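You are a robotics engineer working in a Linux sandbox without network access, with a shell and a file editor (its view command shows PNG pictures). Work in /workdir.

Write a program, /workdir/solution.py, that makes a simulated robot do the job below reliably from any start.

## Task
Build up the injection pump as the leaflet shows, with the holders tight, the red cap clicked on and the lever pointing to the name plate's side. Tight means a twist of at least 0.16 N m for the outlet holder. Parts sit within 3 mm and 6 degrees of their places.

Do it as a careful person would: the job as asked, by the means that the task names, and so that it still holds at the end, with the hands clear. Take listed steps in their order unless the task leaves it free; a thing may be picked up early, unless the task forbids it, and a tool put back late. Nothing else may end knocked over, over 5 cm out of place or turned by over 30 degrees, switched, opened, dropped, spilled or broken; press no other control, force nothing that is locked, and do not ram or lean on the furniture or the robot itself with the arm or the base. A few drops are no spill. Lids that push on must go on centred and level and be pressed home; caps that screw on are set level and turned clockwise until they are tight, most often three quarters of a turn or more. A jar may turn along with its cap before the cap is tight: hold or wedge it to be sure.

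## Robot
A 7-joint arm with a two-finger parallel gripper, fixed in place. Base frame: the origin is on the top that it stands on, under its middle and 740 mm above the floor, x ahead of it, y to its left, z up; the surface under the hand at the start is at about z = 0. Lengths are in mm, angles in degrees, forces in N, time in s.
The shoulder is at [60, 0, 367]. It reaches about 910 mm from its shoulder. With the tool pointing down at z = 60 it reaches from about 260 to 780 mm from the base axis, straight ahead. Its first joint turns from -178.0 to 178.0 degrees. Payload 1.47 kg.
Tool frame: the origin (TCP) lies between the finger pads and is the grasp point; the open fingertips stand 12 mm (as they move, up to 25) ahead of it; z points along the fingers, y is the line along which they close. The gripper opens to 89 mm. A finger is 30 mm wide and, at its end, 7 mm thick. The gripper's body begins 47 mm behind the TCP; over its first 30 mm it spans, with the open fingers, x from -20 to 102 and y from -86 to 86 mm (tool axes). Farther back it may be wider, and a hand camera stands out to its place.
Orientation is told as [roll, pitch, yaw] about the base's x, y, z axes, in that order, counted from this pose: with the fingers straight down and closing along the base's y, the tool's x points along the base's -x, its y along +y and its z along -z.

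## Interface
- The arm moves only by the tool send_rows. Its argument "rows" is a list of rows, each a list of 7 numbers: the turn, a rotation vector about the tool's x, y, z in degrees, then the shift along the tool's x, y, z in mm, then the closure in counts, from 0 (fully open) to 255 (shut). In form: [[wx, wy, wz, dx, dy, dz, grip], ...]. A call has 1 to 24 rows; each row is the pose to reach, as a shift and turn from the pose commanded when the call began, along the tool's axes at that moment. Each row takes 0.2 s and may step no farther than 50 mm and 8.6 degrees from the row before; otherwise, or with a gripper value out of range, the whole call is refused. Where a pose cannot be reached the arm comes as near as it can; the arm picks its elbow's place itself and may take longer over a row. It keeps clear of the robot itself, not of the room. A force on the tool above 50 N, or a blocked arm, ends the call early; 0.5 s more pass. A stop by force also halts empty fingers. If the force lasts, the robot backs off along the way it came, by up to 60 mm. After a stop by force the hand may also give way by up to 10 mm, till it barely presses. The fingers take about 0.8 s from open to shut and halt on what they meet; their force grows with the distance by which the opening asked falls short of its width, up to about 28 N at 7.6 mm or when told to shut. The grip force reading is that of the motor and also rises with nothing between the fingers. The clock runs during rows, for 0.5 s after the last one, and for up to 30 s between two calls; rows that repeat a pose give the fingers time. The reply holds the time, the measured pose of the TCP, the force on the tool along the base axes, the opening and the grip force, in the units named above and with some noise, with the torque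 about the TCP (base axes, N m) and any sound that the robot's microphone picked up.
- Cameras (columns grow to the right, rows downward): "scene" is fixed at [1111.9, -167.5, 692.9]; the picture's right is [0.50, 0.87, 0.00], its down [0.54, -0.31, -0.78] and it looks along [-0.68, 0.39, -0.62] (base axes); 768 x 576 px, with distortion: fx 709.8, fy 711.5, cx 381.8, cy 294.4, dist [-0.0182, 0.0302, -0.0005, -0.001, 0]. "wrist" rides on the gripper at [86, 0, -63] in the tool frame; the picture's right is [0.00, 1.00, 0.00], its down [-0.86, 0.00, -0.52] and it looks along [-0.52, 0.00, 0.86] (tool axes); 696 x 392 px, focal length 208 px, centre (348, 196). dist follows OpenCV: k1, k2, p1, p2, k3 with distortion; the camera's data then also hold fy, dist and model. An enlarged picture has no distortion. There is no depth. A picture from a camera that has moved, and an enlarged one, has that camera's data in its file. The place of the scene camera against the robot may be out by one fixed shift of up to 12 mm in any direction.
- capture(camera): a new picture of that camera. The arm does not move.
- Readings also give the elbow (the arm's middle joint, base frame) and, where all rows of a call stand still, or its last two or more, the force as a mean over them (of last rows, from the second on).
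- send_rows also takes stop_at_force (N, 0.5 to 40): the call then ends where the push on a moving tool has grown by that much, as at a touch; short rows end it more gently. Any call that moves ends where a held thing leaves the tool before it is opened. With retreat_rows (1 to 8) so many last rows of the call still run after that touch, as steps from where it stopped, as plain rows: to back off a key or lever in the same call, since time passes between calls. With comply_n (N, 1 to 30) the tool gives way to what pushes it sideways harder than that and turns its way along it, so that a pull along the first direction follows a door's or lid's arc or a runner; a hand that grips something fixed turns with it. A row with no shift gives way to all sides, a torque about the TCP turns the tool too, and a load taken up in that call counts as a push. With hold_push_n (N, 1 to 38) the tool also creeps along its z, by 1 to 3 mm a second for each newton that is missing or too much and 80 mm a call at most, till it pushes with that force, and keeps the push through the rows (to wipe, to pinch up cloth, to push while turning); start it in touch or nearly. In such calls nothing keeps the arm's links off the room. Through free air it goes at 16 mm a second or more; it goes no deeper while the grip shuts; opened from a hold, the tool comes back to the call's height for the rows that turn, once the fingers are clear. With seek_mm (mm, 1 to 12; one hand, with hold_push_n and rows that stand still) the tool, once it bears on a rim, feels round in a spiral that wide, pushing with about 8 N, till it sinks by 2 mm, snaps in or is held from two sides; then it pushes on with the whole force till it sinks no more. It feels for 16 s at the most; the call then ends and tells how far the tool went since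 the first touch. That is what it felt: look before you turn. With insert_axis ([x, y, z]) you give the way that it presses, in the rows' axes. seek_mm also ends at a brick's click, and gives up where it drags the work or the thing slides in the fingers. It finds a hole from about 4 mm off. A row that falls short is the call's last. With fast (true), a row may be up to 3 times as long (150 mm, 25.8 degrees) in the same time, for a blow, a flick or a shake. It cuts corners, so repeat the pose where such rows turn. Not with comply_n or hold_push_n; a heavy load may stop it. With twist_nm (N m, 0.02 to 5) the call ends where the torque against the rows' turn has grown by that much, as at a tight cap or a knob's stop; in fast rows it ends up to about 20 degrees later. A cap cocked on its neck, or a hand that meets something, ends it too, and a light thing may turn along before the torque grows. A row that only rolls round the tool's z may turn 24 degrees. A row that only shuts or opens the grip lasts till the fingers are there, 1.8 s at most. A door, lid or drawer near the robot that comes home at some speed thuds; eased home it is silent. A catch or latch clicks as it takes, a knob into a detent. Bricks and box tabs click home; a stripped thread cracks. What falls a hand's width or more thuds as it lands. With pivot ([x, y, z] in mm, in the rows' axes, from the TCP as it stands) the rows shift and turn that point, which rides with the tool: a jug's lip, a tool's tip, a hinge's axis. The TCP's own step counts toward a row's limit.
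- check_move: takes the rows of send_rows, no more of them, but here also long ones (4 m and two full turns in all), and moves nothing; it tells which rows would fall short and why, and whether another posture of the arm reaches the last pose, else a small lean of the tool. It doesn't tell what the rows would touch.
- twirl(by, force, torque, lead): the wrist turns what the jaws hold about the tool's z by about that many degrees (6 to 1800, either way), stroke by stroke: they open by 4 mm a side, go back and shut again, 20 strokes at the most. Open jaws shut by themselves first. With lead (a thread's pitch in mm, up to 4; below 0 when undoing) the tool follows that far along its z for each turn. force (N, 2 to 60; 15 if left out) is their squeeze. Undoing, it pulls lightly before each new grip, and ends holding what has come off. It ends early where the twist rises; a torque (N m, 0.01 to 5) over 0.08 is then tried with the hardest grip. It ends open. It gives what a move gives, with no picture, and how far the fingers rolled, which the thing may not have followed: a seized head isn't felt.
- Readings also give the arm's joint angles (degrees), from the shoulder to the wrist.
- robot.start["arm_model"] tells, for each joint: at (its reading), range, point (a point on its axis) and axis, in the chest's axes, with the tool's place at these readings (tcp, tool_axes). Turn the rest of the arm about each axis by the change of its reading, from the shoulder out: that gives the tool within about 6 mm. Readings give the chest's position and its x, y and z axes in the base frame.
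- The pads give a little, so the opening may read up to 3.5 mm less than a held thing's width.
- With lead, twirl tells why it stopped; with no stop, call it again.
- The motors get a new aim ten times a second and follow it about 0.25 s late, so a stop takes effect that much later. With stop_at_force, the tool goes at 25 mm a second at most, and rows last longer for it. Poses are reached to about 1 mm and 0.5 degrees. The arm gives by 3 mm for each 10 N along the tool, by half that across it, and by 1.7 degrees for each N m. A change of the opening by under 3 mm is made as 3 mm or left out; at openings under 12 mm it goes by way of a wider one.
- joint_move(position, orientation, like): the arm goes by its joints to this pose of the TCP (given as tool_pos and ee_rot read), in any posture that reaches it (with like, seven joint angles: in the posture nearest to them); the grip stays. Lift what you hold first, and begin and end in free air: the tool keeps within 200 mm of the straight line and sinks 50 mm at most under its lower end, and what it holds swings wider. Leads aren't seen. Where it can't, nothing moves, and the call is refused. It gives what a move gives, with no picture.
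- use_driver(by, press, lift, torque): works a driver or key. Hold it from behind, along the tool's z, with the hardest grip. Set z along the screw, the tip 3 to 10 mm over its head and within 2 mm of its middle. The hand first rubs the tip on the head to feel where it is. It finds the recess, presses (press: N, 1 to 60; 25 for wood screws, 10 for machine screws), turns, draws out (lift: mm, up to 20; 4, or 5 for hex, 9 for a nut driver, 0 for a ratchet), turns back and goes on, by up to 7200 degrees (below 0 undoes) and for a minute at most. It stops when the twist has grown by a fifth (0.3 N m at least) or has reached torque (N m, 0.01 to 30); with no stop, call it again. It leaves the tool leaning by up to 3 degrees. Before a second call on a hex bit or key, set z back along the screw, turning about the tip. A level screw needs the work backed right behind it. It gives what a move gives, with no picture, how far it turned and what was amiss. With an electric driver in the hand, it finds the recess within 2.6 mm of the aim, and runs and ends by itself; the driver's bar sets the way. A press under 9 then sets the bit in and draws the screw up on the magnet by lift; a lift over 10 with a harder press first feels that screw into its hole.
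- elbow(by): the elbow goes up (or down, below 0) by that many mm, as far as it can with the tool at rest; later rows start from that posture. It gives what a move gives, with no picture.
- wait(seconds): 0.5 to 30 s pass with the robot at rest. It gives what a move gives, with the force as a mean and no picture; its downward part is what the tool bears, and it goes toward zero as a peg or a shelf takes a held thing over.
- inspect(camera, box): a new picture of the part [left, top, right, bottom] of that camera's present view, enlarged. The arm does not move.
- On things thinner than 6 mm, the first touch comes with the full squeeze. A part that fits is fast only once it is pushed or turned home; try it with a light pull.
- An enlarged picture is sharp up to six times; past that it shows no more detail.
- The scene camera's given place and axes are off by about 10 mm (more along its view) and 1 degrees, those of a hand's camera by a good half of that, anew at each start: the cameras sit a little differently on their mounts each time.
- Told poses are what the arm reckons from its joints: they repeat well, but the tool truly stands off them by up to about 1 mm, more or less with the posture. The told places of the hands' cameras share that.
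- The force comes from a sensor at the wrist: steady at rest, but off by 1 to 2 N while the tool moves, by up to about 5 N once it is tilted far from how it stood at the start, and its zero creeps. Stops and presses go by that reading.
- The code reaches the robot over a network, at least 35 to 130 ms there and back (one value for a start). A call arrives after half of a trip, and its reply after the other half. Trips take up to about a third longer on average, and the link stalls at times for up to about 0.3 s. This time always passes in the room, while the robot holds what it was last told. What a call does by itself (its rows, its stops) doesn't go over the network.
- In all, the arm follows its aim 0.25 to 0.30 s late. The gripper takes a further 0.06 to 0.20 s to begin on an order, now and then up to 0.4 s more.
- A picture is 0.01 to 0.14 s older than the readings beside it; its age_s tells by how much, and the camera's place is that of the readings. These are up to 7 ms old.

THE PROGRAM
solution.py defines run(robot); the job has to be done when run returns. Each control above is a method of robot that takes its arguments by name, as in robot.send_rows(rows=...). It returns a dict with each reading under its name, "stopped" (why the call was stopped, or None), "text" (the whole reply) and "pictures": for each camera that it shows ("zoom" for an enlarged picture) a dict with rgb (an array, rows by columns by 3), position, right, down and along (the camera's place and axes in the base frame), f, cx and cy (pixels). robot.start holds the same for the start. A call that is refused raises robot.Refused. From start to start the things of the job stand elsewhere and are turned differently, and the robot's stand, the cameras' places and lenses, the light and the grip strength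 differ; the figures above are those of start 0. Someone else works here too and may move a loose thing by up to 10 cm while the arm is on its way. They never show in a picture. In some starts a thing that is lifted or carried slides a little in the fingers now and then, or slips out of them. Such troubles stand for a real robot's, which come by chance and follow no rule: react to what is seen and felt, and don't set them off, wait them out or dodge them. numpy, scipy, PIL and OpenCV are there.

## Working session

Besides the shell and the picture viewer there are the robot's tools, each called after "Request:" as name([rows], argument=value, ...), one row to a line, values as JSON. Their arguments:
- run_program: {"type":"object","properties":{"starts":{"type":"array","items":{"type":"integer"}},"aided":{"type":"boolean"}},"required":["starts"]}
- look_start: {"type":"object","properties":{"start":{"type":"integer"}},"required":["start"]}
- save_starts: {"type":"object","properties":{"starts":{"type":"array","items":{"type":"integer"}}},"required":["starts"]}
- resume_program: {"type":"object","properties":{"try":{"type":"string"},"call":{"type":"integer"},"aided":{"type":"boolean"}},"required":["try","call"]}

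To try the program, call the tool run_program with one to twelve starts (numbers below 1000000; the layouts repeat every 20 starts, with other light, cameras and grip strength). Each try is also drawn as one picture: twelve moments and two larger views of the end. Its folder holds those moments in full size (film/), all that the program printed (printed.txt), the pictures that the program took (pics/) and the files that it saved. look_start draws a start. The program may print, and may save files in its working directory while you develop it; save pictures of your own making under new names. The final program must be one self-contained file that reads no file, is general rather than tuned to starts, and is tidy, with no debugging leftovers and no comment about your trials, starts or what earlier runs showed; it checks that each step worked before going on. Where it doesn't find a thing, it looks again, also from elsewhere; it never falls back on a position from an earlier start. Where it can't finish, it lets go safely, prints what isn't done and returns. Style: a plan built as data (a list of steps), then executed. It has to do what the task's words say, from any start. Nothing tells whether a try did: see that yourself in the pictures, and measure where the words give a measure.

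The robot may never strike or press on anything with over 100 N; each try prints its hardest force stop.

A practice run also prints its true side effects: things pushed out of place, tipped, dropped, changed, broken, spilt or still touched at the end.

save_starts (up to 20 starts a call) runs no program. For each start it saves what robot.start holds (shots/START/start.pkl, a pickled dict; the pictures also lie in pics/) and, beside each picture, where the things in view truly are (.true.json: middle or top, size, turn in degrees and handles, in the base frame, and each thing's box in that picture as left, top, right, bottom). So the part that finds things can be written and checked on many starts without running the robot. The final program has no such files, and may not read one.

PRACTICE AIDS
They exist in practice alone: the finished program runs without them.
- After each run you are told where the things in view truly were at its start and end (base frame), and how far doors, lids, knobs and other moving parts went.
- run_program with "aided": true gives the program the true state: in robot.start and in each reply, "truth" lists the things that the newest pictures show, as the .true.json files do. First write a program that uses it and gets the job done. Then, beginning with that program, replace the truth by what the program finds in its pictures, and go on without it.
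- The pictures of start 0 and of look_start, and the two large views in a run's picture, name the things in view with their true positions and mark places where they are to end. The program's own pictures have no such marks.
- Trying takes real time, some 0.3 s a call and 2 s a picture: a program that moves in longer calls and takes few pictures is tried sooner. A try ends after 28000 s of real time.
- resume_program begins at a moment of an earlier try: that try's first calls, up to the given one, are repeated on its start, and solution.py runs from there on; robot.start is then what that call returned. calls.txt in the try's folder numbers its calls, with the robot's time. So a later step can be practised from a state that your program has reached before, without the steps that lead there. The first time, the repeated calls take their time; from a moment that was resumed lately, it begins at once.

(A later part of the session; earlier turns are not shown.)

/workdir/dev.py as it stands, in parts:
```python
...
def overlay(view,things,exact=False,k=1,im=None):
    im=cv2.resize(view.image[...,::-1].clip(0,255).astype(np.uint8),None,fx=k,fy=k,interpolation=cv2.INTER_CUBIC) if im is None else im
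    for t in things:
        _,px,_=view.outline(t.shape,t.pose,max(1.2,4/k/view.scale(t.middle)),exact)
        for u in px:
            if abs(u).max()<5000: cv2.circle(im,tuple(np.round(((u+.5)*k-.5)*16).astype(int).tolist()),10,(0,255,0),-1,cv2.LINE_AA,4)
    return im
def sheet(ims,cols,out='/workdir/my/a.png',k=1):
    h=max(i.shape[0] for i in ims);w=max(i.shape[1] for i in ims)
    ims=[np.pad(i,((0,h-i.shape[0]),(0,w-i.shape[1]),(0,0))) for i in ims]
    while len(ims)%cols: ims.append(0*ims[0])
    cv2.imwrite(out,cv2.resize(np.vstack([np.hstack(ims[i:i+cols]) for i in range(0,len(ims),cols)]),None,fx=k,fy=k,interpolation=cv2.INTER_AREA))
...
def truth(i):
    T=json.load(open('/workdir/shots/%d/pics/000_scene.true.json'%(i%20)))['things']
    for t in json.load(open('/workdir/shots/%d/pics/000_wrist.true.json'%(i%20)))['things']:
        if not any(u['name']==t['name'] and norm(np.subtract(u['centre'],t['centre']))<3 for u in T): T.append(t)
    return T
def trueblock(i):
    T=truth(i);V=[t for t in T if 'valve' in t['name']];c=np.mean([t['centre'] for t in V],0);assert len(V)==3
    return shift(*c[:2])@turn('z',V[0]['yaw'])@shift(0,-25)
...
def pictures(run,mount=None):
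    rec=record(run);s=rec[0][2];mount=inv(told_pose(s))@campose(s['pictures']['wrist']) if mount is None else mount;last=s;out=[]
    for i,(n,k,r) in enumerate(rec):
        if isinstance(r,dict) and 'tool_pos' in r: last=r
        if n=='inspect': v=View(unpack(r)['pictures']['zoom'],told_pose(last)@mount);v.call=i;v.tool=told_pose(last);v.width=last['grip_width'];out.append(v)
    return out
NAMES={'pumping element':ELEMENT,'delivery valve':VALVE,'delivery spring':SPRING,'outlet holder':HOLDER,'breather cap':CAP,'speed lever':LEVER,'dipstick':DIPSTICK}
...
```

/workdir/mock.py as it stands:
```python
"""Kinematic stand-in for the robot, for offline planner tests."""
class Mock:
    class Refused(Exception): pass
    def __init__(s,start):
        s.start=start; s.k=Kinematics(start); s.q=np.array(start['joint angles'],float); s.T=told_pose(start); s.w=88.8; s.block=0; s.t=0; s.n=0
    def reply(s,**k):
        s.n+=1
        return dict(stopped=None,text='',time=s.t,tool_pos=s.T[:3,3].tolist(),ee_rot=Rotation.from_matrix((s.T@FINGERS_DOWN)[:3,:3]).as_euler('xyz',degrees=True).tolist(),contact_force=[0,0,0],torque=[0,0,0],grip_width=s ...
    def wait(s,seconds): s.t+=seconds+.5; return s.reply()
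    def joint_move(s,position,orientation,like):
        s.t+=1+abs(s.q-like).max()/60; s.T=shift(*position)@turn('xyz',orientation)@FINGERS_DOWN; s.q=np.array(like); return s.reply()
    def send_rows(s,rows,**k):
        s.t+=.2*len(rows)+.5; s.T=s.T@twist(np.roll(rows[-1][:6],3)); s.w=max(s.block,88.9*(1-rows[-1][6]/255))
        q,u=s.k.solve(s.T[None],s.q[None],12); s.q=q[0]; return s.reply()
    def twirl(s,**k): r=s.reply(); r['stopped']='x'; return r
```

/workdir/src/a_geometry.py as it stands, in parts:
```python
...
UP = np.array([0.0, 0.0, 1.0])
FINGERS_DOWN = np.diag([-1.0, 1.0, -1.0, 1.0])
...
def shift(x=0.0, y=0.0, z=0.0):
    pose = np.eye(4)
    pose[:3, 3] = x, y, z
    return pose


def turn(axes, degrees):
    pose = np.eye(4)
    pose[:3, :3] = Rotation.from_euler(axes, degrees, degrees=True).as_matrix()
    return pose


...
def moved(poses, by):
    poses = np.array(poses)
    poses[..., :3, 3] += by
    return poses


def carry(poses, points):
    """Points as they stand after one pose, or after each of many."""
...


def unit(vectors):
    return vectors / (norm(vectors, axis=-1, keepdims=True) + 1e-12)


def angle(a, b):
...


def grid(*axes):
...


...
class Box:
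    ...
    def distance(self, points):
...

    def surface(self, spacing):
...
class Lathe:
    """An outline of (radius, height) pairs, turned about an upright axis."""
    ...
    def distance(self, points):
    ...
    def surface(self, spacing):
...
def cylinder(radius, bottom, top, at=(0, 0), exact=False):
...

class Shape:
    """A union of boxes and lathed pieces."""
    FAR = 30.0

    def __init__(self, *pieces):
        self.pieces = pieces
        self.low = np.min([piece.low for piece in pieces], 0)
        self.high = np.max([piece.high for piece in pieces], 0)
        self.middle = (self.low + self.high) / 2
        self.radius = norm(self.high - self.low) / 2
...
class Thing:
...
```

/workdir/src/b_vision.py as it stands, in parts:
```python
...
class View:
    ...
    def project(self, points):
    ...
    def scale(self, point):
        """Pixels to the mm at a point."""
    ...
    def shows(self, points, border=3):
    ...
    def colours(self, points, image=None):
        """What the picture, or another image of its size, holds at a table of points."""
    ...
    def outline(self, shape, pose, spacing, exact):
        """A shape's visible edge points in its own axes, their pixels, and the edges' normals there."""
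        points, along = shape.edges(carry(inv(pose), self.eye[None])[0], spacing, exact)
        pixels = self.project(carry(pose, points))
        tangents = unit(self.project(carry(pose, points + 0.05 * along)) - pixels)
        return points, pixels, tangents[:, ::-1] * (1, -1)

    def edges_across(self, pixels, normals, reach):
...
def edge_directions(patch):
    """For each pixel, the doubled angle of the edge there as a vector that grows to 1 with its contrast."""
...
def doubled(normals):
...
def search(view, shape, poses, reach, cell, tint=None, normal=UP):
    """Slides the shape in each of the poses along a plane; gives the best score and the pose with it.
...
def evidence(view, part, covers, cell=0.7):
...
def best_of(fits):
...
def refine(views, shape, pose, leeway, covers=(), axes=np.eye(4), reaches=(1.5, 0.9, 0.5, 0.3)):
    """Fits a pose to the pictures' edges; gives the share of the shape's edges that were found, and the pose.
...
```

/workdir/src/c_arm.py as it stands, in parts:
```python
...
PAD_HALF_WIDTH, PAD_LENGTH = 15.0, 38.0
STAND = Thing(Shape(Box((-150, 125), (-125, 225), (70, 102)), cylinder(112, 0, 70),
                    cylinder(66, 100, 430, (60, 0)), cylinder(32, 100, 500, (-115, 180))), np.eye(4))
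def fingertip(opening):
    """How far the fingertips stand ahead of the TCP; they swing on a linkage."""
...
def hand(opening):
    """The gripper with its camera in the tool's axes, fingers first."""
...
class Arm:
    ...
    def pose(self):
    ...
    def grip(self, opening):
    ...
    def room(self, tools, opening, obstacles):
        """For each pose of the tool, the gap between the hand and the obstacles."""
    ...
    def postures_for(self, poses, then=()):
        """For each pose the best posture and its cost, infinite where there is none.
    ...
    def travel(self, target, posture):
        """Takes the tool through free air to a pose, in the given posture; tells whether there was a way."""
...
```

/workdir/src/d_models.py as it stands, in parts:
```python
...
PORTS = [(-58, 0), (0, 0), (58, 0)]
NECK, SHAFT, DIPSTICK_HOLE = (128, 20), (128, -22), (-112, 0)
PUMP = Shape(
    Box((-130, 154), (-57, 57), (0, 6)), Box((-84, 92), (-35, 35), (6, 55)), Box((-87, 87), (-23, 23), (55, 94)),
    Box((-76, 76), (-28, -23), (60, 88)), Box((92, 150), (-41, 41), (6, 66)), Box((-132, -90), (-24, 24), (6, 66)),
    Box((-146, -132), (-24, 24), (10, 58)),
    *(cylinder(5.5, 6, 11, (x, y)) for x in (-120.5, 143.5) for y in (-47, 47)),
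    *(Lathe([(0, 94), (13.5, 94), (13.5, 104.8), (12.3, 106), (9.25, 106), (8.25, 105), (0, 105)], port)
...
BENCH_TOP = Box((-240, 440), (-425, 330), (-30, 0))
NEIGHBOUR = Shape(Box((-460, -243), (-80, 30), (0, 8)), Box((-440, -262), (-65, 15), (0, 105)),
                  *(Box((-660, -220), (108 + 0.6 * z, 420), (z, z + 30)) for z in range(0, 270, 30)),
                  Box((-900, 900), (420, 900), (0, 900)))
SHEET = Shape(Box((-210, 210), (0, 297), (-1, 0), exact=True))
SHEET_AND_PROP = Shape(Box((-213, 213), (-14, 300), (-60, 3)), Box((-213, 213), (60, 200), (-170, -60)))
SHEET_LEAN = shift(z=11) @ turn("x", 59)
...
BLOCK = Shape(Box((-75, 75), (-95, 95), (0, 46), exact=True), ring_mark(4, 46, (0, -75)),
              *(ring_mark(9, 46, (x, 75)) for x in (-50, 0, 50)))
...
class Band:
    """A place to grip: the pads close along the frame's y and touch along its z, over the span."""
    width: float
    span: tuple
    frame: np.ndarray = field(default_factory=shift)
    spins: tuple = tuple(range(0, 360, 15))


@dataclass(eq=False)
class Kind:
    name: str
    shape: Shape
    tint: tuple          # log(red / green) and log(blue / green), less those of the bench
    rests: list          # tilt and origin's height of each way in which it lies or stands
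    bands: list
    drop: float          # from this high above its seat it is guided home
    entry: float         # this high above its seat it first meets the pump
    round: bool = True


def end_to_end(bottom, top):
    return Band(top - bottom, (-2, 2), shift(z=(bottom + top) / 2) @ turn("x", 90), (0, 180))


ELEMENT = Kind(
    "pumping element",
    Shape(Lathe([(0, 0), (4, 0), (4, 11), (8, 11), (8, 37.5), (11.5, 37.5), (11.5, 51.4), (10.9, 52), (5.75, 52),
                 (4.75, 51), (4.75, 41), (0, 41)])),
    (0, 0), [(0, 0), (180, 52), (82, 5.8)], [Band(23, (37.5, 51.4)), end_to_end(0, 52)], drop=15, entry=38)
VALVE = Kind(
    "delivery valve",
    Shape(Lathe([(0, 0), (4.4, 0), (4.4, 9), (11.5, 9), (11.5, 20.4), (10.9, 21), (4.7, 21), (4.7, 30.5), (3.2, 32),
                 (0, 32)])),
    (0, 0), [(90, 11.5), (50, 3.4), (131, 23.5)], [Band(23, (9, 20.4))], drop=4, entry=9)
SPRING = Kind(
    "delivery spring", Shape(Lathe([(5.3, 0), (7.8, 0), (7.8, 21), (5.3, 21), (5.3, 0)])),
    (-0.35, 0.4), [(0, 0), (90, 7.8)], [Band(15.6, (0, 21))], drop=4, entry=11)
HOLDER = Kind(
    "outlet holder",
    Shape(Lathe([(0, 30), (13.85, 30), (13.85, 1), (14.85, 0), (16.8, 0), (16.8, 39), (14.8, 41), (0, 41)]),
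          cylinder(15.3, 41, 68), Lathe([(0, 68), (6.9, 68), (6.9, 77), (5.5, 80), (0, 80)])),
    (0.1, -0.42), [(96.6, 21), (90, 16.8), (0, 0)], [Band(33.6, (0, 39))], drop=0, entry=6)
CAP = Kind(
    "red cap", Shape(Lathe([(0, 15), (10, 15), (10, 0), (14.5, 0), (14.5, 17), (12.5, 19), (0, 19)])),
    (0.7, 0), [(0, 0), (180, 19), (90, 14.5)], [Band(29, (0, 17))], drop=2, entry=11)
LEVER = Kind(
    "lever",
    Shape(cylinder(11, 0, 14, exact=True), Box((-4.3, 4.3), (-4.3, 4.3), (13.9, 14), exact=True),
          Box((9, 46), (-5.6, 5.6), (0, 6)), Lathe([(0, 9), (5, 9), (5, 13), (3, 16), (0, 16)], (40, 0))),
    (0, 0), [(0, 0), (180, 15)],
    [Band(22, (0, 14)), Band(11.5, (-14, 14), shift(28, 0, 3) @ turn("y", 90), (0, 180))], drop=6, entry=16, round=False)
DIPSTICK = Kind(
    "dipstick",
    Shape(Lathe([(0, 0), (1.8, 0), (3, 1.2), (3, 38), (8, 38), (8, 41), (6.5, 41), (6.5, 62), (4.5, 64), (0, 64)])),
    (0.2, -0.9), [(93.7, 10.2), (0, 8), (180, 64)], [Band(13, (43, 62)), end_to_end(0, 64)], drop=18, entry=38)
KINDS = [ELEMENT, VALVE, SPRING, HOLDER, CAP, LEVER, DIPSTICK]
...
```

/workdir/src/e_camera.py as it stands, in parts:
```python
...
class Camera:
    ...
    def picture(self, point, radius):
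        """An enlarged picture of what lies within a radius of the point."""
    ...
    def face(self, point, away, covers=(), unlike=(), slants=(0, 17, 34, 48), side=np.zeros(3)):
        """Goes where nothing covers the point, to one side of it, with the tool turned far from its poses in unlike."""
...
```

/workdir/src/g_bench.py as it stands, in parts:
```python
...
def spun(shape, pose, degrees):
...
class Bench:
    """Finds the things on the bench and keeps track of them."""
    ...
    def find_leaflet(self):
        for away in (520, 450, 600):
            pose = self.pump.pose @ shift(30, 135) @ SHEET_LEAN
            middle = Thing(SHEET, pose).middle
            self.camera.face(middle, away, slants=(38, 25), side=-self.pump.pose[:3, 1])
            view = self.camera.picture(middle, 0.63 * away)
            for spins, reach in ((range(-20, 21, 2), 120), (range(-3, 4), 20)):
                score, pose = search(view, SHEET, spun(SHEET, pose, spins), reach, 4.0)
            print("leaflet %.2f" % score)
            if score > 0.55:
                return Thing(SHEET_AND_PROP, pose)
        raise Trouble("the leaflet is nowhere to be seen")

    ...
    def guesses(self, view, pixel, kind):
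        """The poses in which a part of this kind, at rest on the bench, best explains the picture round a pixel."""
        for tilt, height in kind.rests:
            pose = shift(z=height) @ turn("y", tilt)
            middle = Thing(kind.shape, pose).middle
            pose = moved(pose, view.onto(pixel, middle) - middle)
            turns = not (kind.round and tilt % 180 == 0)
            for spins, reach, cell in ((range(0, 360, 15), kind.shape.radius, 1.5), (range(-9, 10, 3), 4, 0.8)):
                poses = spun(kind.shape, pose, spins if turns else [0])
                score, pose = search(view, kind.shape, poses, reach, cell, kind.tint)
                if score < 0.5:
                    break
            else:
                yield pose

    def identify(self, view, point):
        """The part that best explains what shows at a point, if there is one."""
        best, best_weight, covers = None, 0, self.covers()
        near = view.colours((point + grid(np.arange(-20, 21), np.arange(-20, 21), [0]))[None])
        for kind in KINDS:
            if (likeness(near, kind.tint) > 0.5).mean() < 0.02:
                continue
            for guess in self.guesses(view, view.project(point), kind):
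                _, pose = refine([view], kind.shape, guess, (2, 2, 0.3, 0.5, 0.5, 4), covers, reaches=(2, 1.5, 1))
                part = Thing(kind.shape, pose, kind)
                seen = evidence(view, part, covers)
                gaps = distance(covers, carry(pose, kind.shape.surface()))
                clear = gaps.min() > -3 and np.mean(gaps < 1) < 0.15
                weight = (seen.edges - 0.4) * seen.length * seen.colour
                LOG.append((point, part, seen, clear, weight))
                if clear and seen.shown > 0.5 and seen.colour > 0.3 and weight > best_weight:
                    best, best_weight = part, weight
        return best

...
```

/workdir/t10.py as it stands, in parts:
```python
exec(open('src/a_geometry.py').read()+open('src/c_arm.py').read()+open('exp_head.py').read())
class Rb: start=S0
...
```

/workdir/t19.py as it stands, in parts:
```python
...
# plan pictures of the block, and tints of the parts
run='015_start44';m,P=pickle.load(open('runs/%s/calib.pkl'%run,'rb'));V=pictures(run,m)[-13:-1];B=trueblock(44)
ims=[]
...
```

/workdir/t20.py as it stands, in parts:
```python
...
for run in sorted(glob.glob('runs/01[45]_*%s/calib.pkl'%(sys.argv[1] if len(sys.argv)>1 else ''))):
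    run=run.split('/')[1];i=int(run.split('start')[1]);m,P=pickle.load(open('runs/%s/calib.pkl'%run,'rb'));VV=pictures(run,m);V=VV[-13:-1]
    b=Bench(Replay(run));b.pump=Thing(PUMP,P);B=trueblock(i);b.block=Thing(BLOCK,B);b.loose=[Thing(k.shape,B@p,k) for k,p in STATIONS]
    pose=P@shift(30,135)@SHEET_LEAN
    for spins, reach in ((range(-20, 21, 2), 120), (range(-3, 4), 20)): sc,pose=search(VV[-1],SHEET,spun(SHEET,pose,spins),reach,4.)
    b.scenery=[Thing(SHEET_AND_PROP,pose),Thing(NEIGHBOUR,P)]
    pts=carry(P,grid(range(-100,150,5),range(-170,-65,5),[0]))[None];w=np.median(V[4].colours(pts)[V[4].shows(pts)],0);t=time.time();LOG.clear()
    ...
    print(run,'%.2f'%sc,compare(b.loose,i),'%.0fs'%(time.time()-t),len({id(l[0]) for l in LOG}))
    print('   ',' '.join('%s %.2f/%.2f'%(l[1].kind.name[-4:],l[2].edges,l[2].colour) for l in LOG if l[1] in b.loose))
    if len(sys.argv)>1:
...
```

View /workdir/my/a.png

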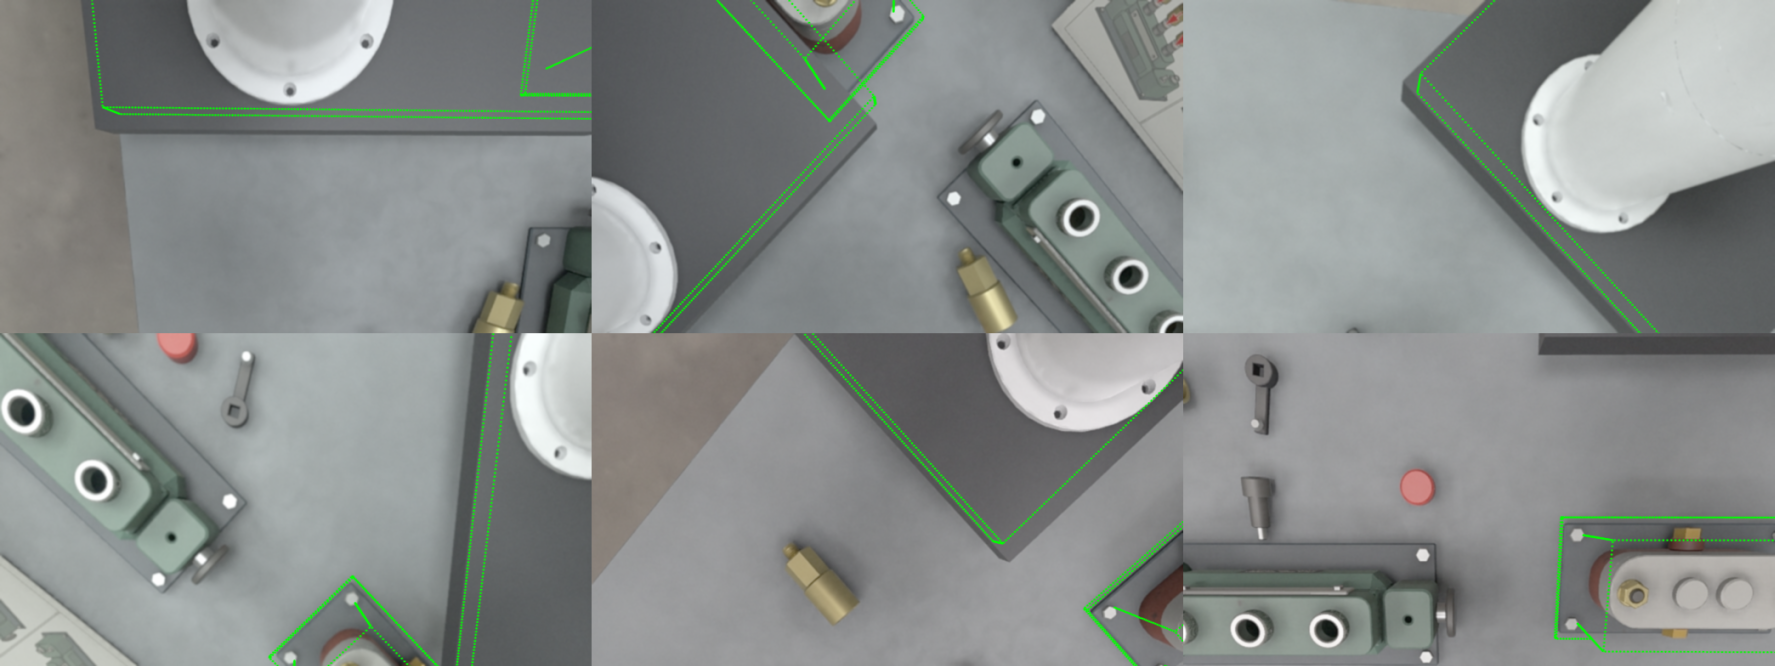

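```bash
cd /workdir; cat > t21.py <<'E'
from dev import *
from scipy.optimize import differential_evolution
V=[]
for run in ('015_start48','015_start46','014_start23','015_start41','015_start44'):
    m,P=pickle.load(open('runs/%s/calib.pkl'%run,'rb'));V+=pictures(run,m)[-13:-10]
M=[edge_directions(v.image) for v in V]
def score(pts,d):
    t=0
    for v,m in zip(V,M):
        s=v.shows(pts)
        if s.sum()>3:
            px=v.project(pts[s]);n=unit(v.project(pts[s]+d)-px)[:,::-1]*(1,-1);t+=(cv2.remap(m,px[None].astype(np.float32),None,1)[0]*doubled(n)[:,:2]).sum()
    return t
for name,f,d,R in (('x',lambda a,z:grid([a],np.arange(-110,210,4),[z]),[0,1,0],range(120,150)),('-y',lambda a,z:grid(np.arange(-60,120,3),[a],[z]),[1,0,0],range(-150,-115)),('+y',lambda a,z:grid(np.arange(0,120,3),[a],[z]),[1,0,0],range(205,245))):
    S=np.array([[score(f(a,z),np.array(d,float)) for z in range(50,120,2)] for a in R])
    mx=cv2.dilate(S,np.ones((5,7)));I=np.argwhere(S==mx);I=sorted(I,key=lambda i:-S[tuple(i)])[:3];print(name,[(R[i],50+2*j,round(S[i,j])) for i,j in I])
E
python t21.py
```

```text
x [(138, np.int64(68), 477), (142, np.int64(112), 413), (136, np.int64(50), 367)]
-y [(-133, np.int64(98), 87), (-132, np.int64(90), 80), (-130, np.int64(104), 64)]
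+y [(216, np.int64(76), 83), (217, np.int64(100), 68), (214, np.int64(50), 63)]
```

```bash
cd /workdir; sed -i 's/Box((-150, 125), (-125, 225), (70, 102))/Box((-150, 141), (-136, 225), (68, 103))/' src/c_arm.py; sed -i 's/Box((-440, -262), (-65, 15), (0, 105))/Box((-440, -252), (-72, 22), (0, 105))/' src/d_models.py; sed -i 's/gaps.min() > -3 and/gaps.min() > -2.2 and/' src/g_bench.py; cat > t22.py <<'E'
from dev import *
# true parts: look at per-point agreement
ims=[]
for run,k,kind in (('015_start44',10,DIPSTICK),('015_start46',7,DIPSTICK),('014_start0',9,DIPSTICK),('014_start23',7,DIPSTICK),('015_start44',4,HOLDER),('015_start47',4,HOLDER),('015_start46',4,HOLDER),('015_start41',4,HOLDER)):
    i=int(run.split('start')[1]);m,P=pickle.load(open('runs/%s/calib.pkl'%run,'rb'));V=pictures(run,m)[-13:-1];v=V[k]
    t=min([t for t in truth(i) if NAMES.get(t['name']) is kind],key=lambda t:norm((v.eye-t['centre'])[:2]))
    pts=carry(P,grid(range(-100,150,5),range(-170,-65,5),[0]))[None];w=np.median(V[4].colours(pts)[V[4].shows(pts)],0);v.image=(v.image*w.mean()/w).astype(np.float32)
    tilt,h=kind.rests[0];p=shift(z=h)@turn('y',tilt);p=moved(p,(t['centre']-Thing(kind.shape,p).middle)*[1,1,0])
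    for sp,re,ce in ((range(0,360,15),5,1.5),(range(-9,10,3),4,.8)): s,p=search(v,kind.shape,spun(kind.shape,p,sp),re,ce,kind.tint);print('%.2f'%s,end=' ')
    sh,p=refine([v],kind.shape,p,(2,2,.3,.5,.5,4),reaches=(2,1.5,1));part=Thing(kind.shape,p,kind);c=v.project(carry(p,np.array([[0,0,52.]])))[0].astype(int);px=v.image[c[1]-2:c[1]+3,c[0]-2:c[0]+3].mean((0,1))+4
    print('share %.2f'%sh,evidence(v,part,[]),np.log(px[[0,2]]/px[1]))
    im=overlay(v,[part],k=4);c=v.project(part.middle)*4;ims.append(cv2.warpAffine(im,np.c_[np.eye(2),230-c],(460,460)))
sheet(ims,4)
E
python t22.py | sed 's/np.float64//g; s/\([0-9]\.[0-9][0-9]\)[0-9]*/\1/g'
```

```text
0.53 0.60 share 0.60 Evidence(shown=(1.0), length=(300.0), edges=(0.39), colour=np.float32(0.36)) [ 0.18 -0.91]
0.55 0.79 share 0.50 Evidence(shown=(1.0), length=(282.0), edges=(0.49), colour=np.float32(0.40)) [ 0.18 -0.92]
0.46 0.55 share 0.60 Evidence(shown=(1.0), length=(301.5), edges=(0.34), colour=np.float32(0.37)) [ 0.2  -0.94]
0.60 0.67 share 0.68 Evidence(shown=(1.0), length=(309.0), edges=(0.47), colour=np.float32(0.37)) [ 0.2  -1.04]
0.76 0.86 share 0.84 Evidence(shown=(1.0), length=(571.5), edges=(0.41), colour=np.float32(0.88)) [ 0.08 -0.38]
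0.87 1.01 share 0.73 Evidence(shown=(1.0), length=(637.5), edges=(0.54), colour=np.float32(0.90)) [ 0.12 -0.46]
0.71 0.81 share 0.85 Evidence(shown=(1.0), length=(561.0), edges=(0.39), colour=np.float32(0.85)) [ 0.05 -0.24]
0.71 0.88 share 0.83 Evidence(shown=(1.0), length=(528.0), edges=(0.42), colour=np.float32(0.90)) [ 0.09 -0.38]
```

View /workdir/my/a.png

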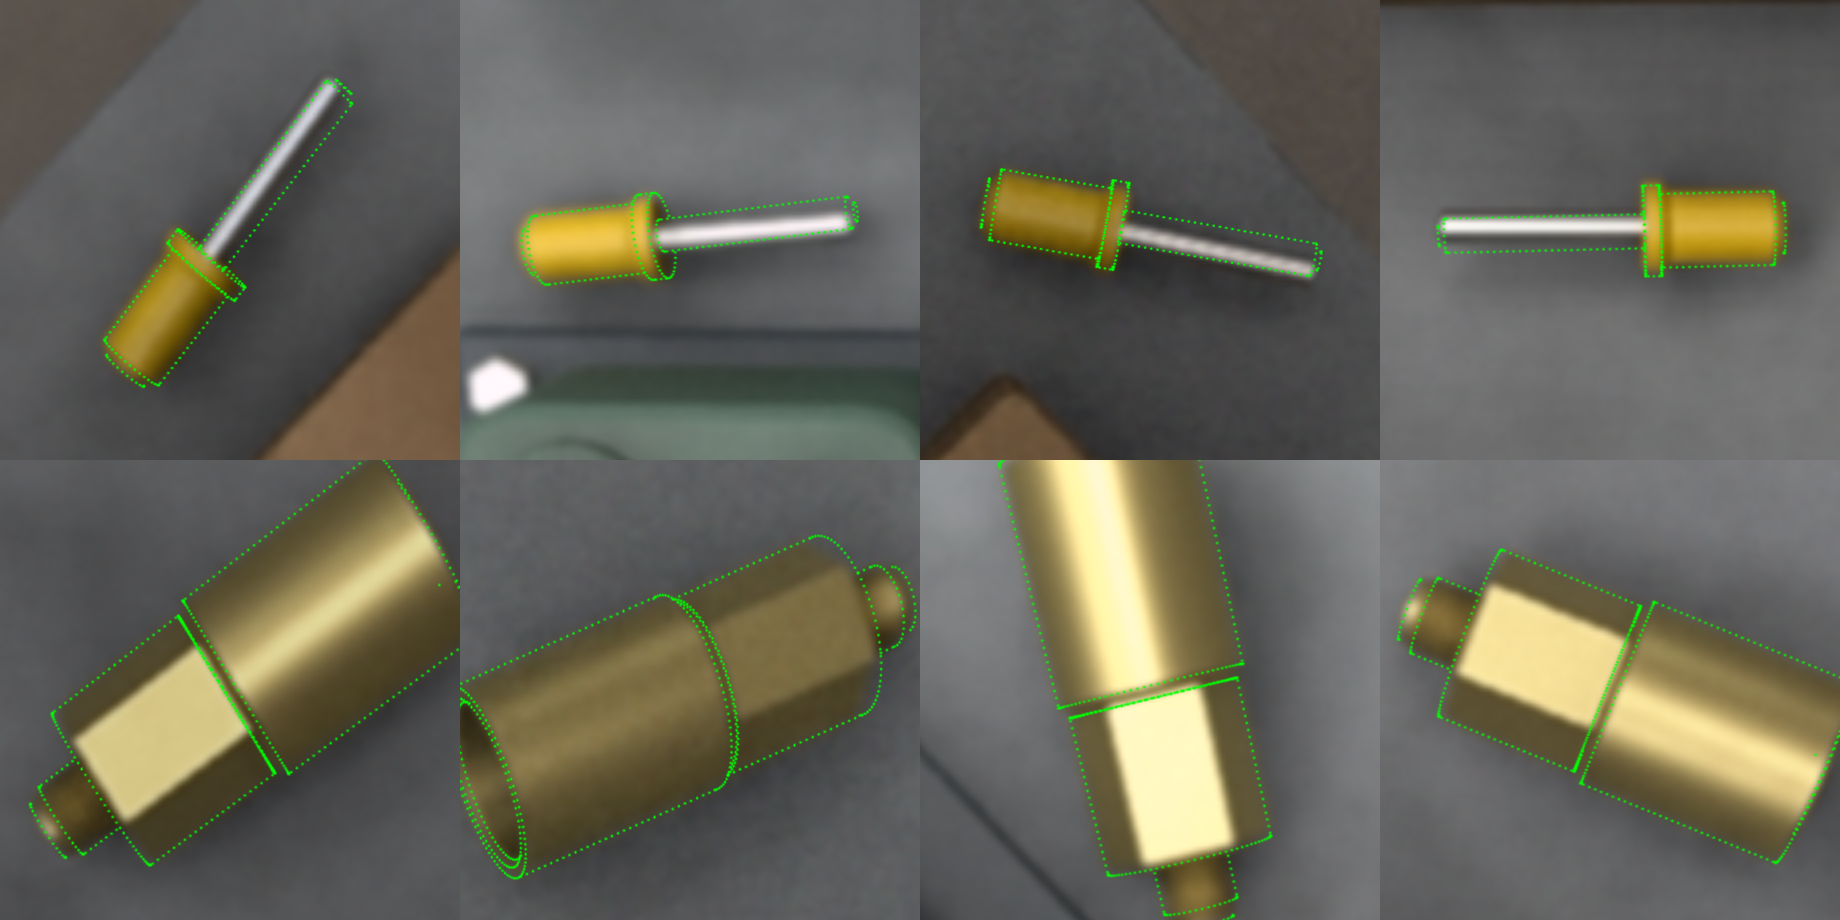

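```bash
cd /workdir; python - <<'E'
s=open('src/b_vision.py').read()
s=s.replace('''        return points, pixels, tangents[:, ::-1] * (1, -1)
''','''        cells = np.round(pixels / (spacing * self.scale(pose[:3, 3])))
        kept = slice(None) if exact else np.unique(cells, axis=0, return_index=True)[1]
        return points[kept], pixels[kept], tangents[kept, ::-1] * (1, -1)
''')
open('src/b_vision.py','w').write(s)
s=open('src/d_models.py').read()
s=s.replace('''    Shape(Lathe([(0, 0), (1.8, 0), (3, 1.2), (3, 38), (8, 38), (8, 41), (6.5, 41), (6.5, 62), (4.5, 64), (0, 64)])),''','''    Shape(Lathe([(0, 0), (1.8, 0), (3, 1.2), (0, 1.2)]), cylinder(3, 1.2, 38),
          Lathe([(0, 38), (8, 38), (8, 41), (6.5, 41), (6.5, 62), (4.5, 64), (0, 64)])),''')
open('src/d_models.py','w').write(s)
s=open('src/g_bench.py').read()
s=s.replace("weight = (seen.edges - 0.4) * seen.length * seen.colour","weight = (seen.edges - 0.35) * seen.length * np.sqrt(seen.colour)").replace("seen.colour > 0.3 and","seen.colour > 0.25 and").replace("if score < 0.5:","if score < 0.45:")
open('src/g_bench.py','w').write(s)
E
timeout 550 python t20.py | cut -c1-420
```

```text
014_start0 0.67 ['worst 1.4'] 10s 9
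    ever 0.70/0.95 lder 0.81/0.85  cap 0.93/0.89 ment 0.82/0.90 lder 0.56/0.88 ment 0.74/0.89 lder 0.61/0.89 tick 0.53/0.35 ment 0.75/0.88
014_start23 0.82 ['worst 1.3'] 12s 11
    lder 0.65/0.88  cap 0.96/0.91 lder 0.70/0.92 ever 0.76/0.96 ment 0.61/0.87 lder 0.57/0.91 tick 0.59/0.35 ment 0.73/0.85 ment 0.83/0.84
014_start5 0.86 ['worst 1.6'] 13s 11
    lder 0.54/0.87 lder 0.60/0.89 ment 0.78/0.86 ever 0.74/0.94 tick 0.56/0.34 lder 0.61/0.86  cap 0.94/0.88 ment 0.69/0.84 ment 0.81/0.73
015_start22 0.58 ['EXTRA lever [660. 526.   8.] tilt 0', 'EXTRA pumping element [636. 531.  26.] tilt 0', 'EXTRA delivery valve [651. 587.  12.] tilt 90', 'worst 1.6'] 29s 28
    ever 0.77/0.93 ment 0.76/0.85 lder 0.67/0.91  cap 0.96/0.86 lder 0.68/0.88 lder 0.62/0.86 ment 0.74/0.83 ever 0.45/0.81 ment 0.71/0.84 ment 0.37/0.46 alve 0.35/0.83 tick 0.54/0.37
015_start41 0.95 ['worst 3.3'] 15s 13
    lder 0.63/0.89  cap 0.94/0.87 lder 0.61/0.90 ment 0.80/0.91 lder 0.65/0.89 ment 0.81/0.90 tick 0.68/0.34 ment 0.75/0.89 ever 0.67/0.97
015_start44 0.93 ['worst 1.4'] 11s 11
    lder 0.65/0.88 lder 0.56/0.87 lder 0.57/0.84 ment 0.82/0.88  cap 0.95/0.80 ment 0.80/0.89 ever 0.72/0.96 ment 0.48/0.92 tick 0.50/0.34
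015_start46 0.94 ['worst 1.3'] 16s 13
    ever 0.73/0.97  cap 0.96/0.81 ment 0.78/0.91 lder 0.60/0.85 lder 0.60/0.89 lder 0.61/0.89 ment 0.72/0.95 tick 0.65/0.36 ment 0.77/0.94
015_start47 0.93 ['worst 2.7'] 10s 9
    lder 0.63/0.90 lder 0.44/0.91 tick 0.47/0.36  cap 0.92/0.88 lder 0.58/0.91 ever 0.71/0.95 ment 0.74/0.91 ment 0.74/0.91 ment 0.76/0.91
015_start48 0.90 ['worst 2.6'] 12s 11
    lder 0.55/0.85 lder 0.61/0.91  cap 0.95/0.83 lder 0.61/0.87 ever 0.63/0.98 tick 0.80/0.61 ment 0.66/0.92 ment 0.74/0.92 ment 0.83/0.93
```

```bash
cd /workdir
python - <<'E'
s=open('src/d_models.py').read()
s=s.replace('''    frame: np.ndarray = field(default_factory=shift)
    spins: tuple = tuple(range(0, 360, 15))
''','''    frame: np.ndarray = field(default_factory=shift)
    spins: range = range(1)
    tilts: range = range(-180, 180, 15)
''')
s=s.replace('''turn("x", 90), (0, 180))''','''turn("x", 90), range(0, 360, 180), range(1))''')
s=s.replace('''    [Band(22, (0, 14)), Band(11.5, (-14, 14), shift(28, 0, 3) @ turn("y", 90), (0, 180))], drop=6, entry=16, round=False)''','''    [Band(22, (0, 14), spins=range(0, 360, 30), tilts=range(-45, 46, 15)),
     Band(11.5, (-14, 14), shift(28, 0, 3) @ turn("y", 90), range(0, 360, 180))], drop=6, entry=16, round=False)''')
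s=s.replace('''    round: bool = True
''','''    round: bool = True
    heavy: bool = False

    @property
    def turns(self):
        """The turns about its own axis that leave it looking the same."""
        return np.array([turn("z", spin) for spin in range(0, 360 if self.round else 1, 15)])
''').replace("drop=0, entry=6)","drop=0, entry=6, heavy=True)")
open('src/d_models.py','w').write(s)
s=open('src/g_bench.py').read()
s=s.replace('''            pose = self.pump.pose @ shift(30, 135) @ SHEET_LEAN
            middle = Thing(SHEET, pose).middle
            self.camera.face(middle, away, slants=(38, 25), side=-self.pump.pose[:3, 1])
            view = self.camera.picture(middle, 0.63 * away)
            for spins, reach in ((range(-20, 21, 2), 120), (range(-3, 4), 20)):
                score, pose = search(view, SHEET, spun(SHEET, pose, spins), reach, 4.0)
            print("leaflet %.2f" % score)
            if score > 0.55:''','''            middle = self.at(30, 230, 135)
            self.camera.face(middle, away, slants=(38, 25), side=-self.pump.pose[:3, 1])
            view = self.camera.picture(middle, 0.63 * away)
            feet = [self.pump.pose @ shift(x, y) @ SHEET_LEAN for x, y in grid(range(-50, 111, 40), range(90, 211, 30))]
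            _, pose = best_of(search(view, SHEET, spun(SHEET, foot, range(-14, 15, 2)), 25, 4.0) for foot in feet)
            score, pose = search(view, SHEET, spun(SHEET, pose, range(-2, 3)), 12, 3.0)
            print("leaflet %.2f" % score)
            if score > 0.7:''')
open('src/g_bench.py','w').write(s)
E
cat > src/h_grips.py <<'E'


# ------------------------------------------------------ choosing the grips

LIFT = 70.0           # the hand comes down on a part, and leaves with it, over this height
LEAST_GAP = 1.4


@dataclass
class Hold:
    """A way to hold a part: the tool's pose in the part's axes."""
    cost: float
    tool: np.ndarray
    width: float


def pad_places(band, tilt):
    """Poses of the tool in the band's axes, with the pads further and less far over the band."""
    tip, facing = fingertip(band.width), turn("y", tilt) @ FINGERS_DOWN
    corners = carry(facing, grid((-PAD_HALF_WIDTH, PAD_HALF_WIDTH), [0], (tip - PAD_LENGTH, tip)))
    side = 1 if facing[0, 2] > -1e-6 else -1
    for past, low in grid((4, 6, 9, 12, 15), (-9, -5, -2, 2, 4, 6, 10, 16)):
        yield moved(facing, (side * (past - (side * corners[:, 0]).max()), 0, band.span[0] + low - corners[:, 2].min()))


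@lru_cache(maxsize=None)
def holds(kind):
    """The holds in which the pads bear on a band and nothing else touches the part, the firmest first."""
    found = []
    for band in kind.bands:
        tip, fingers = fingertip(band.width), hand(band.width)
        axis = grid([0], [0], np.arange(*band.span, 0.5))
        for tilt in band.tilts:
            for place in pad_places(band, tilt):
                x, _, z = carry(inv(place), axis).T
                touching = (abs(x) < PAD_HALF_WIDTH - 1) & (z < tip - 1) & (z > tip - PAD_LENGTH + 3)
                contact = 0.5 * touching.sum()
                if contact < (15 if kind.heavy else min(5, np.ptp(band.span) - 1)):
                    continue
                for spin in band.spins:
                    tool = band.frame @ turn("z", spin) @ place
                    body = carry(inv(tool), kind.shape.surface(3.0))
                    gaps = fingers.distance(body, far=5)
                    if gaps.min() > -0.3 and (gaps[body[:, 2] < tip - PAD_LENGTH] > 2).all():
                        cost = ((60 if kind.heavy else 12) / contact + abs(x[touching].mean()) / 25
                                + angle(tool[:3, 2], -UP) / 60 + (tip - z[touching].mean()) / 60)
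                        found.append(Hold(cost, tool, band.width))
    return sorted(found, key=lambda hold: hold.cost)


def way_up(tools):
    """The steepest way up along which the pads slide past what is between them."""
    across = tools[..., :3, 1]
    return unit(UP - across * across[..., 2:])


@dataclass
class Approach:
    """A working pose of the tool, and the posture in which the arm comes down to it."""
    cost: float
    tool: np.ndarray
    posture: np.ndarray
    opening: float
    rise: float

    @property
    def above(self):
        return moved(self.tool, self.rise * way_up(self.tool))


class Planner:
    """Finds how a part can be taken so that it can also be put where it is wanted."""

    def __init__(self, bench):
        self.bench, self.arm = bench, bench.arm
        self.failed = []

    def gaps(self, tools, width, opening, rise, obstacles):
        """For each working pose, the hand's gaps above the bench and from things at several heights over it."""
        corners = np.vstack([Shape(piece).corners for size in (width, opening) for piece in hand(size).pieces])
        gaps = [np.where((tools[:, 2, 2] < 0.1) & (way_up(tools)[:, 2] > 0.7), carry(tools, corners)[..., 2].min(1), 0)]
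        for height, size in ((0, opening), (0, width), (12, opening), (25, opening), (45, opening), (rise, opening)):
            live = np.min(gaps, 0) > LEAST_GAP
            gaps.append(np.zeros(len(tools)))
            if live.any():
                gaps[-1][live] = self.arm.room(moved(tools[live], height * way_up(tools[live])), size, obstacles)
        return np.array(gaps)

    def approaches(self, tools, extra, width, rise, part=None):
        """For each row of a table of working poses, the best approach to one of them, or None."""
        flat, obstacles = tools.reshape(-1, 4, 4), self.bench.obstacles(but=part)
        costs, openings = np.full(len(flat), np.inf), np.zeros(len(flat))
        for slack, price in ((11, 0), (5, 1)):
            rated = np.flatnonzero(np.repeat(costs.reshape(tools.shape[:2]).min(1) > 2.5, tools.shape[1]))
            if len(rated):
                gaps = self.gaps(flat[rated], width, round(width + slack), rise, obstacles)
                cost = price + (1.2 / np.maximum(gaps, 0.1)).sum(0) + angle(flat[rated, :3, 2], -UP) / 120
                better = (gaps.min(0) > LEAST_GAP) & (cost < costs[rated])
                costs[rated[better]], openings[rated[better]] = cost[better], round(width + slack)
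        costs += np.broadcast_to(extra, tools.shape[:2]).ravel()
        for other in self.failed:
            costs[(norm(flat[:, :3, 3] - other[:3, 3], axis=1) < 25) & (norm(flat - other, axis=1)[:, :3].max(1) < 0.2)] += 5
        live, postures = np.flatnonzero(np.isfinite(costs)), np.zeros((len(flat), 7))
        if len(live):
            postures[live], efforts = self.arm.postures_for(moved(flat[live], rise * way_up(flat[live])), [flat[live]])
            costs[live] += efforts / 500
        best = costs.reshape(tools.shape[:2]).argmin(1) + tools.shape[1] * np.arange(len(tools))
        return [Approach(costs[at], flat[at], postures[at], openings[at], rise) if np.isfinite(costs[at]) else None
                for at in best]

    def deliveries(self, kind, tools, width, goal, part=None):
        """For each pose of the tool in the part's axes, the best approach that takes the part to the goal."""
        places = [(moved(pose @ spin, drop * UP), drop / 8) for pose in goal.poses for spin in kind.turns
                  for drop in goal.drops]
        poses, extra = map(np.array, zip(*places))
        return self.approaches(poses @ tools[:, None], extra, width, goal.rise, part)

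    def pickup(self, part, goal, better_than=np.inf):
        """The cheapest approach to a part from which it can be taken to the goal, and the width gripped."""
        kind, best = part.kind, None
        for width in {band.width for band in kind.bands}:
            listed, batch = [hold for hold in holds(kind) if hold.width == width], 8 if kind.round else 60
            for first in range(0, len(listed), batch):
                if listed[first].cost + 2 > better_than:
                    break
                tools = np.array([hold.tool for hold in listed[first:first + batch]])
                picks = self.approaches(part.pose @ kind.turns @ tools[:, None], 0, width, LIFT, part)
                live = [at for at, pick in enumerate(picks) if pick]
                for at, put in zip(live, self.deliveries(kind, tools[live], width, goal, part) if live else []):
                    cost = listed[first + at].cost + picks[at].cost + (put.cost if put else np.inf)
                    if cost < better_than:
                        best, better_than = (replace(picks[at], cost=cost), width), cost
        return best


@dataclass
class Goal:
    """Poses for a part, any of which will do; it may be let go from the heights in drops."""
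    poses: list
    drops: tuple = (0,)
    rise: float = LIFT
E
cat > src/f_plan.py <<'E'


# ------------------------------------------------------------------ the job

@dataclass(eq=False)
class Step:
    """One part to fit. Its seat is in the pump's axes; finish tells what is done to it there."""
    name: str
    kind: Kind
    seat: np.ndarray
    finish: str = "nothing"


PLAN = [Step(f"{kind.name} {number}", kind, shift(*port, height), finish)
        for kind, height, finish in ((ELEMENT, 68.7, "nothing"), (VALVE, 111.7, "nothing"), (SPRING, 132.7, "nothing"),
                                     (HOLDER, 100, "tighten"))
        for number, port in enumerate(PORTS, 1)]
PLAN += [Step("lever", LEVER, shift(*SHAFT, 71) @ turn("z", -90)),
         Step("red cap", CAP, shift(*NECK, 70.6), "press"),
         Step("dipstick", DIPSTICK, shift(*DIPSTICK_HOLE, 28))]
E
cat >> dev.py <<'E'
def truepump(i):
    """nominal pump pose from the block and the known stand offsets"""
    B=trueblock(i);yaw=np.degrees(np.arctan2(B[1,0],B[0,0]));return B,yaw
E
python - <<'E'
from dev import *
for k in KINDS: t=time.time();print(k.name,len(holds(k)),'%.1fs'%(time.time()-t),['%.2f'%h.cost for h in holds(k)[:3]])
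for i in range(20):
    B,yaw=truepump(i);T=truth(i);n=[t for t in T if 'nut' in t['name'] or 'leaf' in t['name']]
    print(i,B[:2,3],round(yaw),[(t['name'],t['centre'],t['yaw']) for t in n][:2],len([t for t in T if t['name'] in NAMES]))
print([(t['name'],t['yaw'],t['tilt'],t['size']) for t in truth(0) if t['name'] in('dipstick','outlet holder')])
E
```

```text
pumping element 340 0.2s ['1.00', '1.05', '1.12']
delivery valve 256 0.1s ['1.17', '1.22', '1.29']
delivery spring 529 0.3s ['0.78', '0.83', '0.85']
outlet holder 445 0.3s ['3.10', '3.10', '3.10']
red cap 417 0.2s ['0.88', '0.93', '0.99']
lever 1746 1.3s ['0.52', '0.52', '0.56']
dipstick 405 0.3s ['0.82', '0.92', '0.94']
0 [640. 300.] 0 [] 15
1 [651.59 260.06] -4 [] 15
2 [668.69 290.7 ] -3 [] 15
3 [ 305.33 -665.  ] -90 [('pump nut', [300.0, -55.0, 90.0], -90.0)] 15
4 [640. 300.] 0 [] 15
5 [690.44 253.  ] 1 [] 15
6 [ 616.72 -226.38] -47 [] 15
7 [690. 300.] 0 [('pump nut', [105.0, 300.0, 90.0], 0.0)] 15
8 [640. 250.] 0 [('pump nut', [55.0, 250.0, 90.0], 0.0)] 15
9 [ 626.99 -262.68] -45 [] 15
10 [270.53 690.6 ] 49 [] 15
11 [570.28 315.47] 6 [] 15
12 [590. 300.] 0 [] 15
13 [590. 250.] 0 [('leaflet', [373.0, 514.0, 133.0], 6.0)] 15
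14 [663.82 312.43] -5 [('leaflet', [424.0, 561.0, 133.0], -4.0)] 15
15 [ 300. -640.] -90 [] 15
16 [590. 300.] 0 [] 15
17 [640. 300.] 0 [('leaflet', [349.0, 552.0, 133.0], 5.0)] 15
18 [575.44 267.  ] 1 [] 15
19 [232.4  686.47] 41 [('leaflet', [-108.0, 723.0, 133.0], 48.0)] 15
[('dipstick', -147.0, 94, [16.0, 16.0, 64.0]), ('outlet holder', 89.0, 97, [34.0, 34.0, 80.0]), ('outlet holder', 50.0, 97, [34.0, 34.0, 80.0]), ('outlet holder', 94.0, 97, [34.0, 34.0, 80.0])]
```

```bash
cd /workdir; python - <<'E'
s=open('src/a_geometry.py').read()
s=s.replace('''class Shape:
''','''class Placed:
    """A piece set at a pose within a larger shape."""

    def __init__(self, piece, pose):
        self.piece, self.pose, self.exact = piece, pose, piece.exact
        corners = carry(pose, grid(*zip(piece.low, piece.high)))
        self.low, self.high = corners.min(0), corners.max(0)

    def distance(self, points):
        return self.piece.distance(carry(inv(self.pose), points))

    def surface(self, spacing):
        return carry(self.pose, self.piece.surface(spacing))

    def edges(self, eye, spacing):
        for points, along in self.piece.edges(carry(inv(self.pose), eye[None])[0], spacing):
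            yield carry(self.pose, points), along @ self.pose[:3, :3].T


class Shape:
''')
open('src/a_geometry.py','w').write(s)
s=open('src/d_models.py').read().replace("drop=0, entry=6, heavy","drop=0, entry=54, heavy");open('src/d_models.py','w').write(s)
s=open('t20.py').read()
s=s.replace('''    pose=P@shift(30,135)@SHEET_LEAN
    for spins, reach in ((range(-20, 21, 2), 120), (range(-3, 4), 20)): sc,pose=search(VV[-1],SHEET,spun(SHEET,pose,spins),reach,4.)
''','''    view=VV[-1];feet = [P @ shift(x, y) @ SHEET_LEAN for x, y in grid(range(-50, 111, 40), range(90, 211, 30))]
    _, pose = best_of(search(view, SHEET, spun(SHEET, foot, range(-14, 15, 2)), 25, 4.0) for foot in feet)
    sc, pose = search(view, SHEET, spun(SHEET, pose, range(-2, 3)), 12, 3.0)
''').replace("    print('   ',","    pickle.dump(dict(pump=P,block=B,sheet=pose,loose=[(KINDS.index(p.kind),p.pose) for p in b.loose]),open('my/bench%d.pkl'%(i%20),'wb'))\n    if len(sys.argv)>1: print('   ',")
open('t20.py','w').write(s)
E
cat > t23.py <<'E'
from dev import *
exec(open('mock.py').read())
def load(i):
    d=pickle.load(open('my/bench%d.pkl'%i,'rb'));b=Bench(Mock(pickle.load(open('shots/%d/start.pkl'%i,'rb'))));b.pump=Thing(PUMP,d['pump']);b.block=Thing(BLOCK,d['block'])
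    b.scenery=[Thing(SHEET_AND_PROP,d['sheet']),Thing(NEIGHBOUR,d['pump'])];b.loose=[Thing(KINDS[k].shape,p,KINDS[k]) for k,p in d['loose']];return b
if __name__=='__main__':
  for i in map(int,sys.argv[1:]):
    b=load(i);pl=Planner(b);a=b.arm;out=[];t0=time.time()
    for step in PLAN:
        k=step.kind;goal=Goal([b.pump.pose@step.seat],sorted({0,k.drop/2,k.drop}),k.entry+22);t=time.time();best=None;bound=np.inf
        for part in [p for p in b.loose if p.kind is k]:
            r=pl.pickup(part,goal,bound)
            if r: best=part,*r;bound=r[0].cost;break
        if not best: out.append('NONE %s r%.0f (%.0fs)'%(step.name,norm(part.middle[:2]),time.time()-t));b.loose.remove(part);b.fitted.append(Thing(k.shape,goal.poses[0],k));continue
        part,ap,w=best;a.robot.block=0;a.grip(ap.opening);ok=a.travel(ap.above,ap.posture);b.loose.remove(part);hold=inv(part.pose)@ap.tool;a.held=Thing(k.shape,inv(hold),k);a.robot.block=w;a.grip(0)
        put=pl.deliveries(k,hold[None],w,goal)[0];ok2=put and a.travel(put.above,put.posture);a.held=None;b.fitted.append(Thing(k.shape,goal.poses[0],k))
        out.append('%s %.1f %.0f/%.0f%s%s %.0fs'%(k.name.split()[-1][:3],ap.cost,angle(ap.tool[:3,2],-UP),angle(hold[:3,2],-UP),'' if ok else ' NOWAY','' if ok2 else ' NOWAY2',time.time()-t))
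    print(i,' | '.join(out))
E
timeout 280 python t20.py | cut -c1-300; (timeout 280 python t23.py 0 1 2 3 > my/o1 &  timeout 280 python t23.py 4 5 6 7 8 > my/o2; wait); cat my/o1 my/o2
```

```text
014_start0 0.71 ['worst 1.4'] 9s 9
014_start23 0.91 ['worst 1.3'] 12s 12
014_start5 0.93 ['worst 1.6'] 12s 11
015_start22 0.95 ['worst 1.6'] 15s 15
015_start41 0.96 ['worst 3.3'] 12s 13
015_start44 0.93 ['worst 1.4'] 10s 11
015_start46 0.95 ['worst 1.3'] 13s 13
015_start47 0.92 ['worst 2.7'] 9s 9
015_start48 0.90 ['worst 2.6'] 11s 11
```

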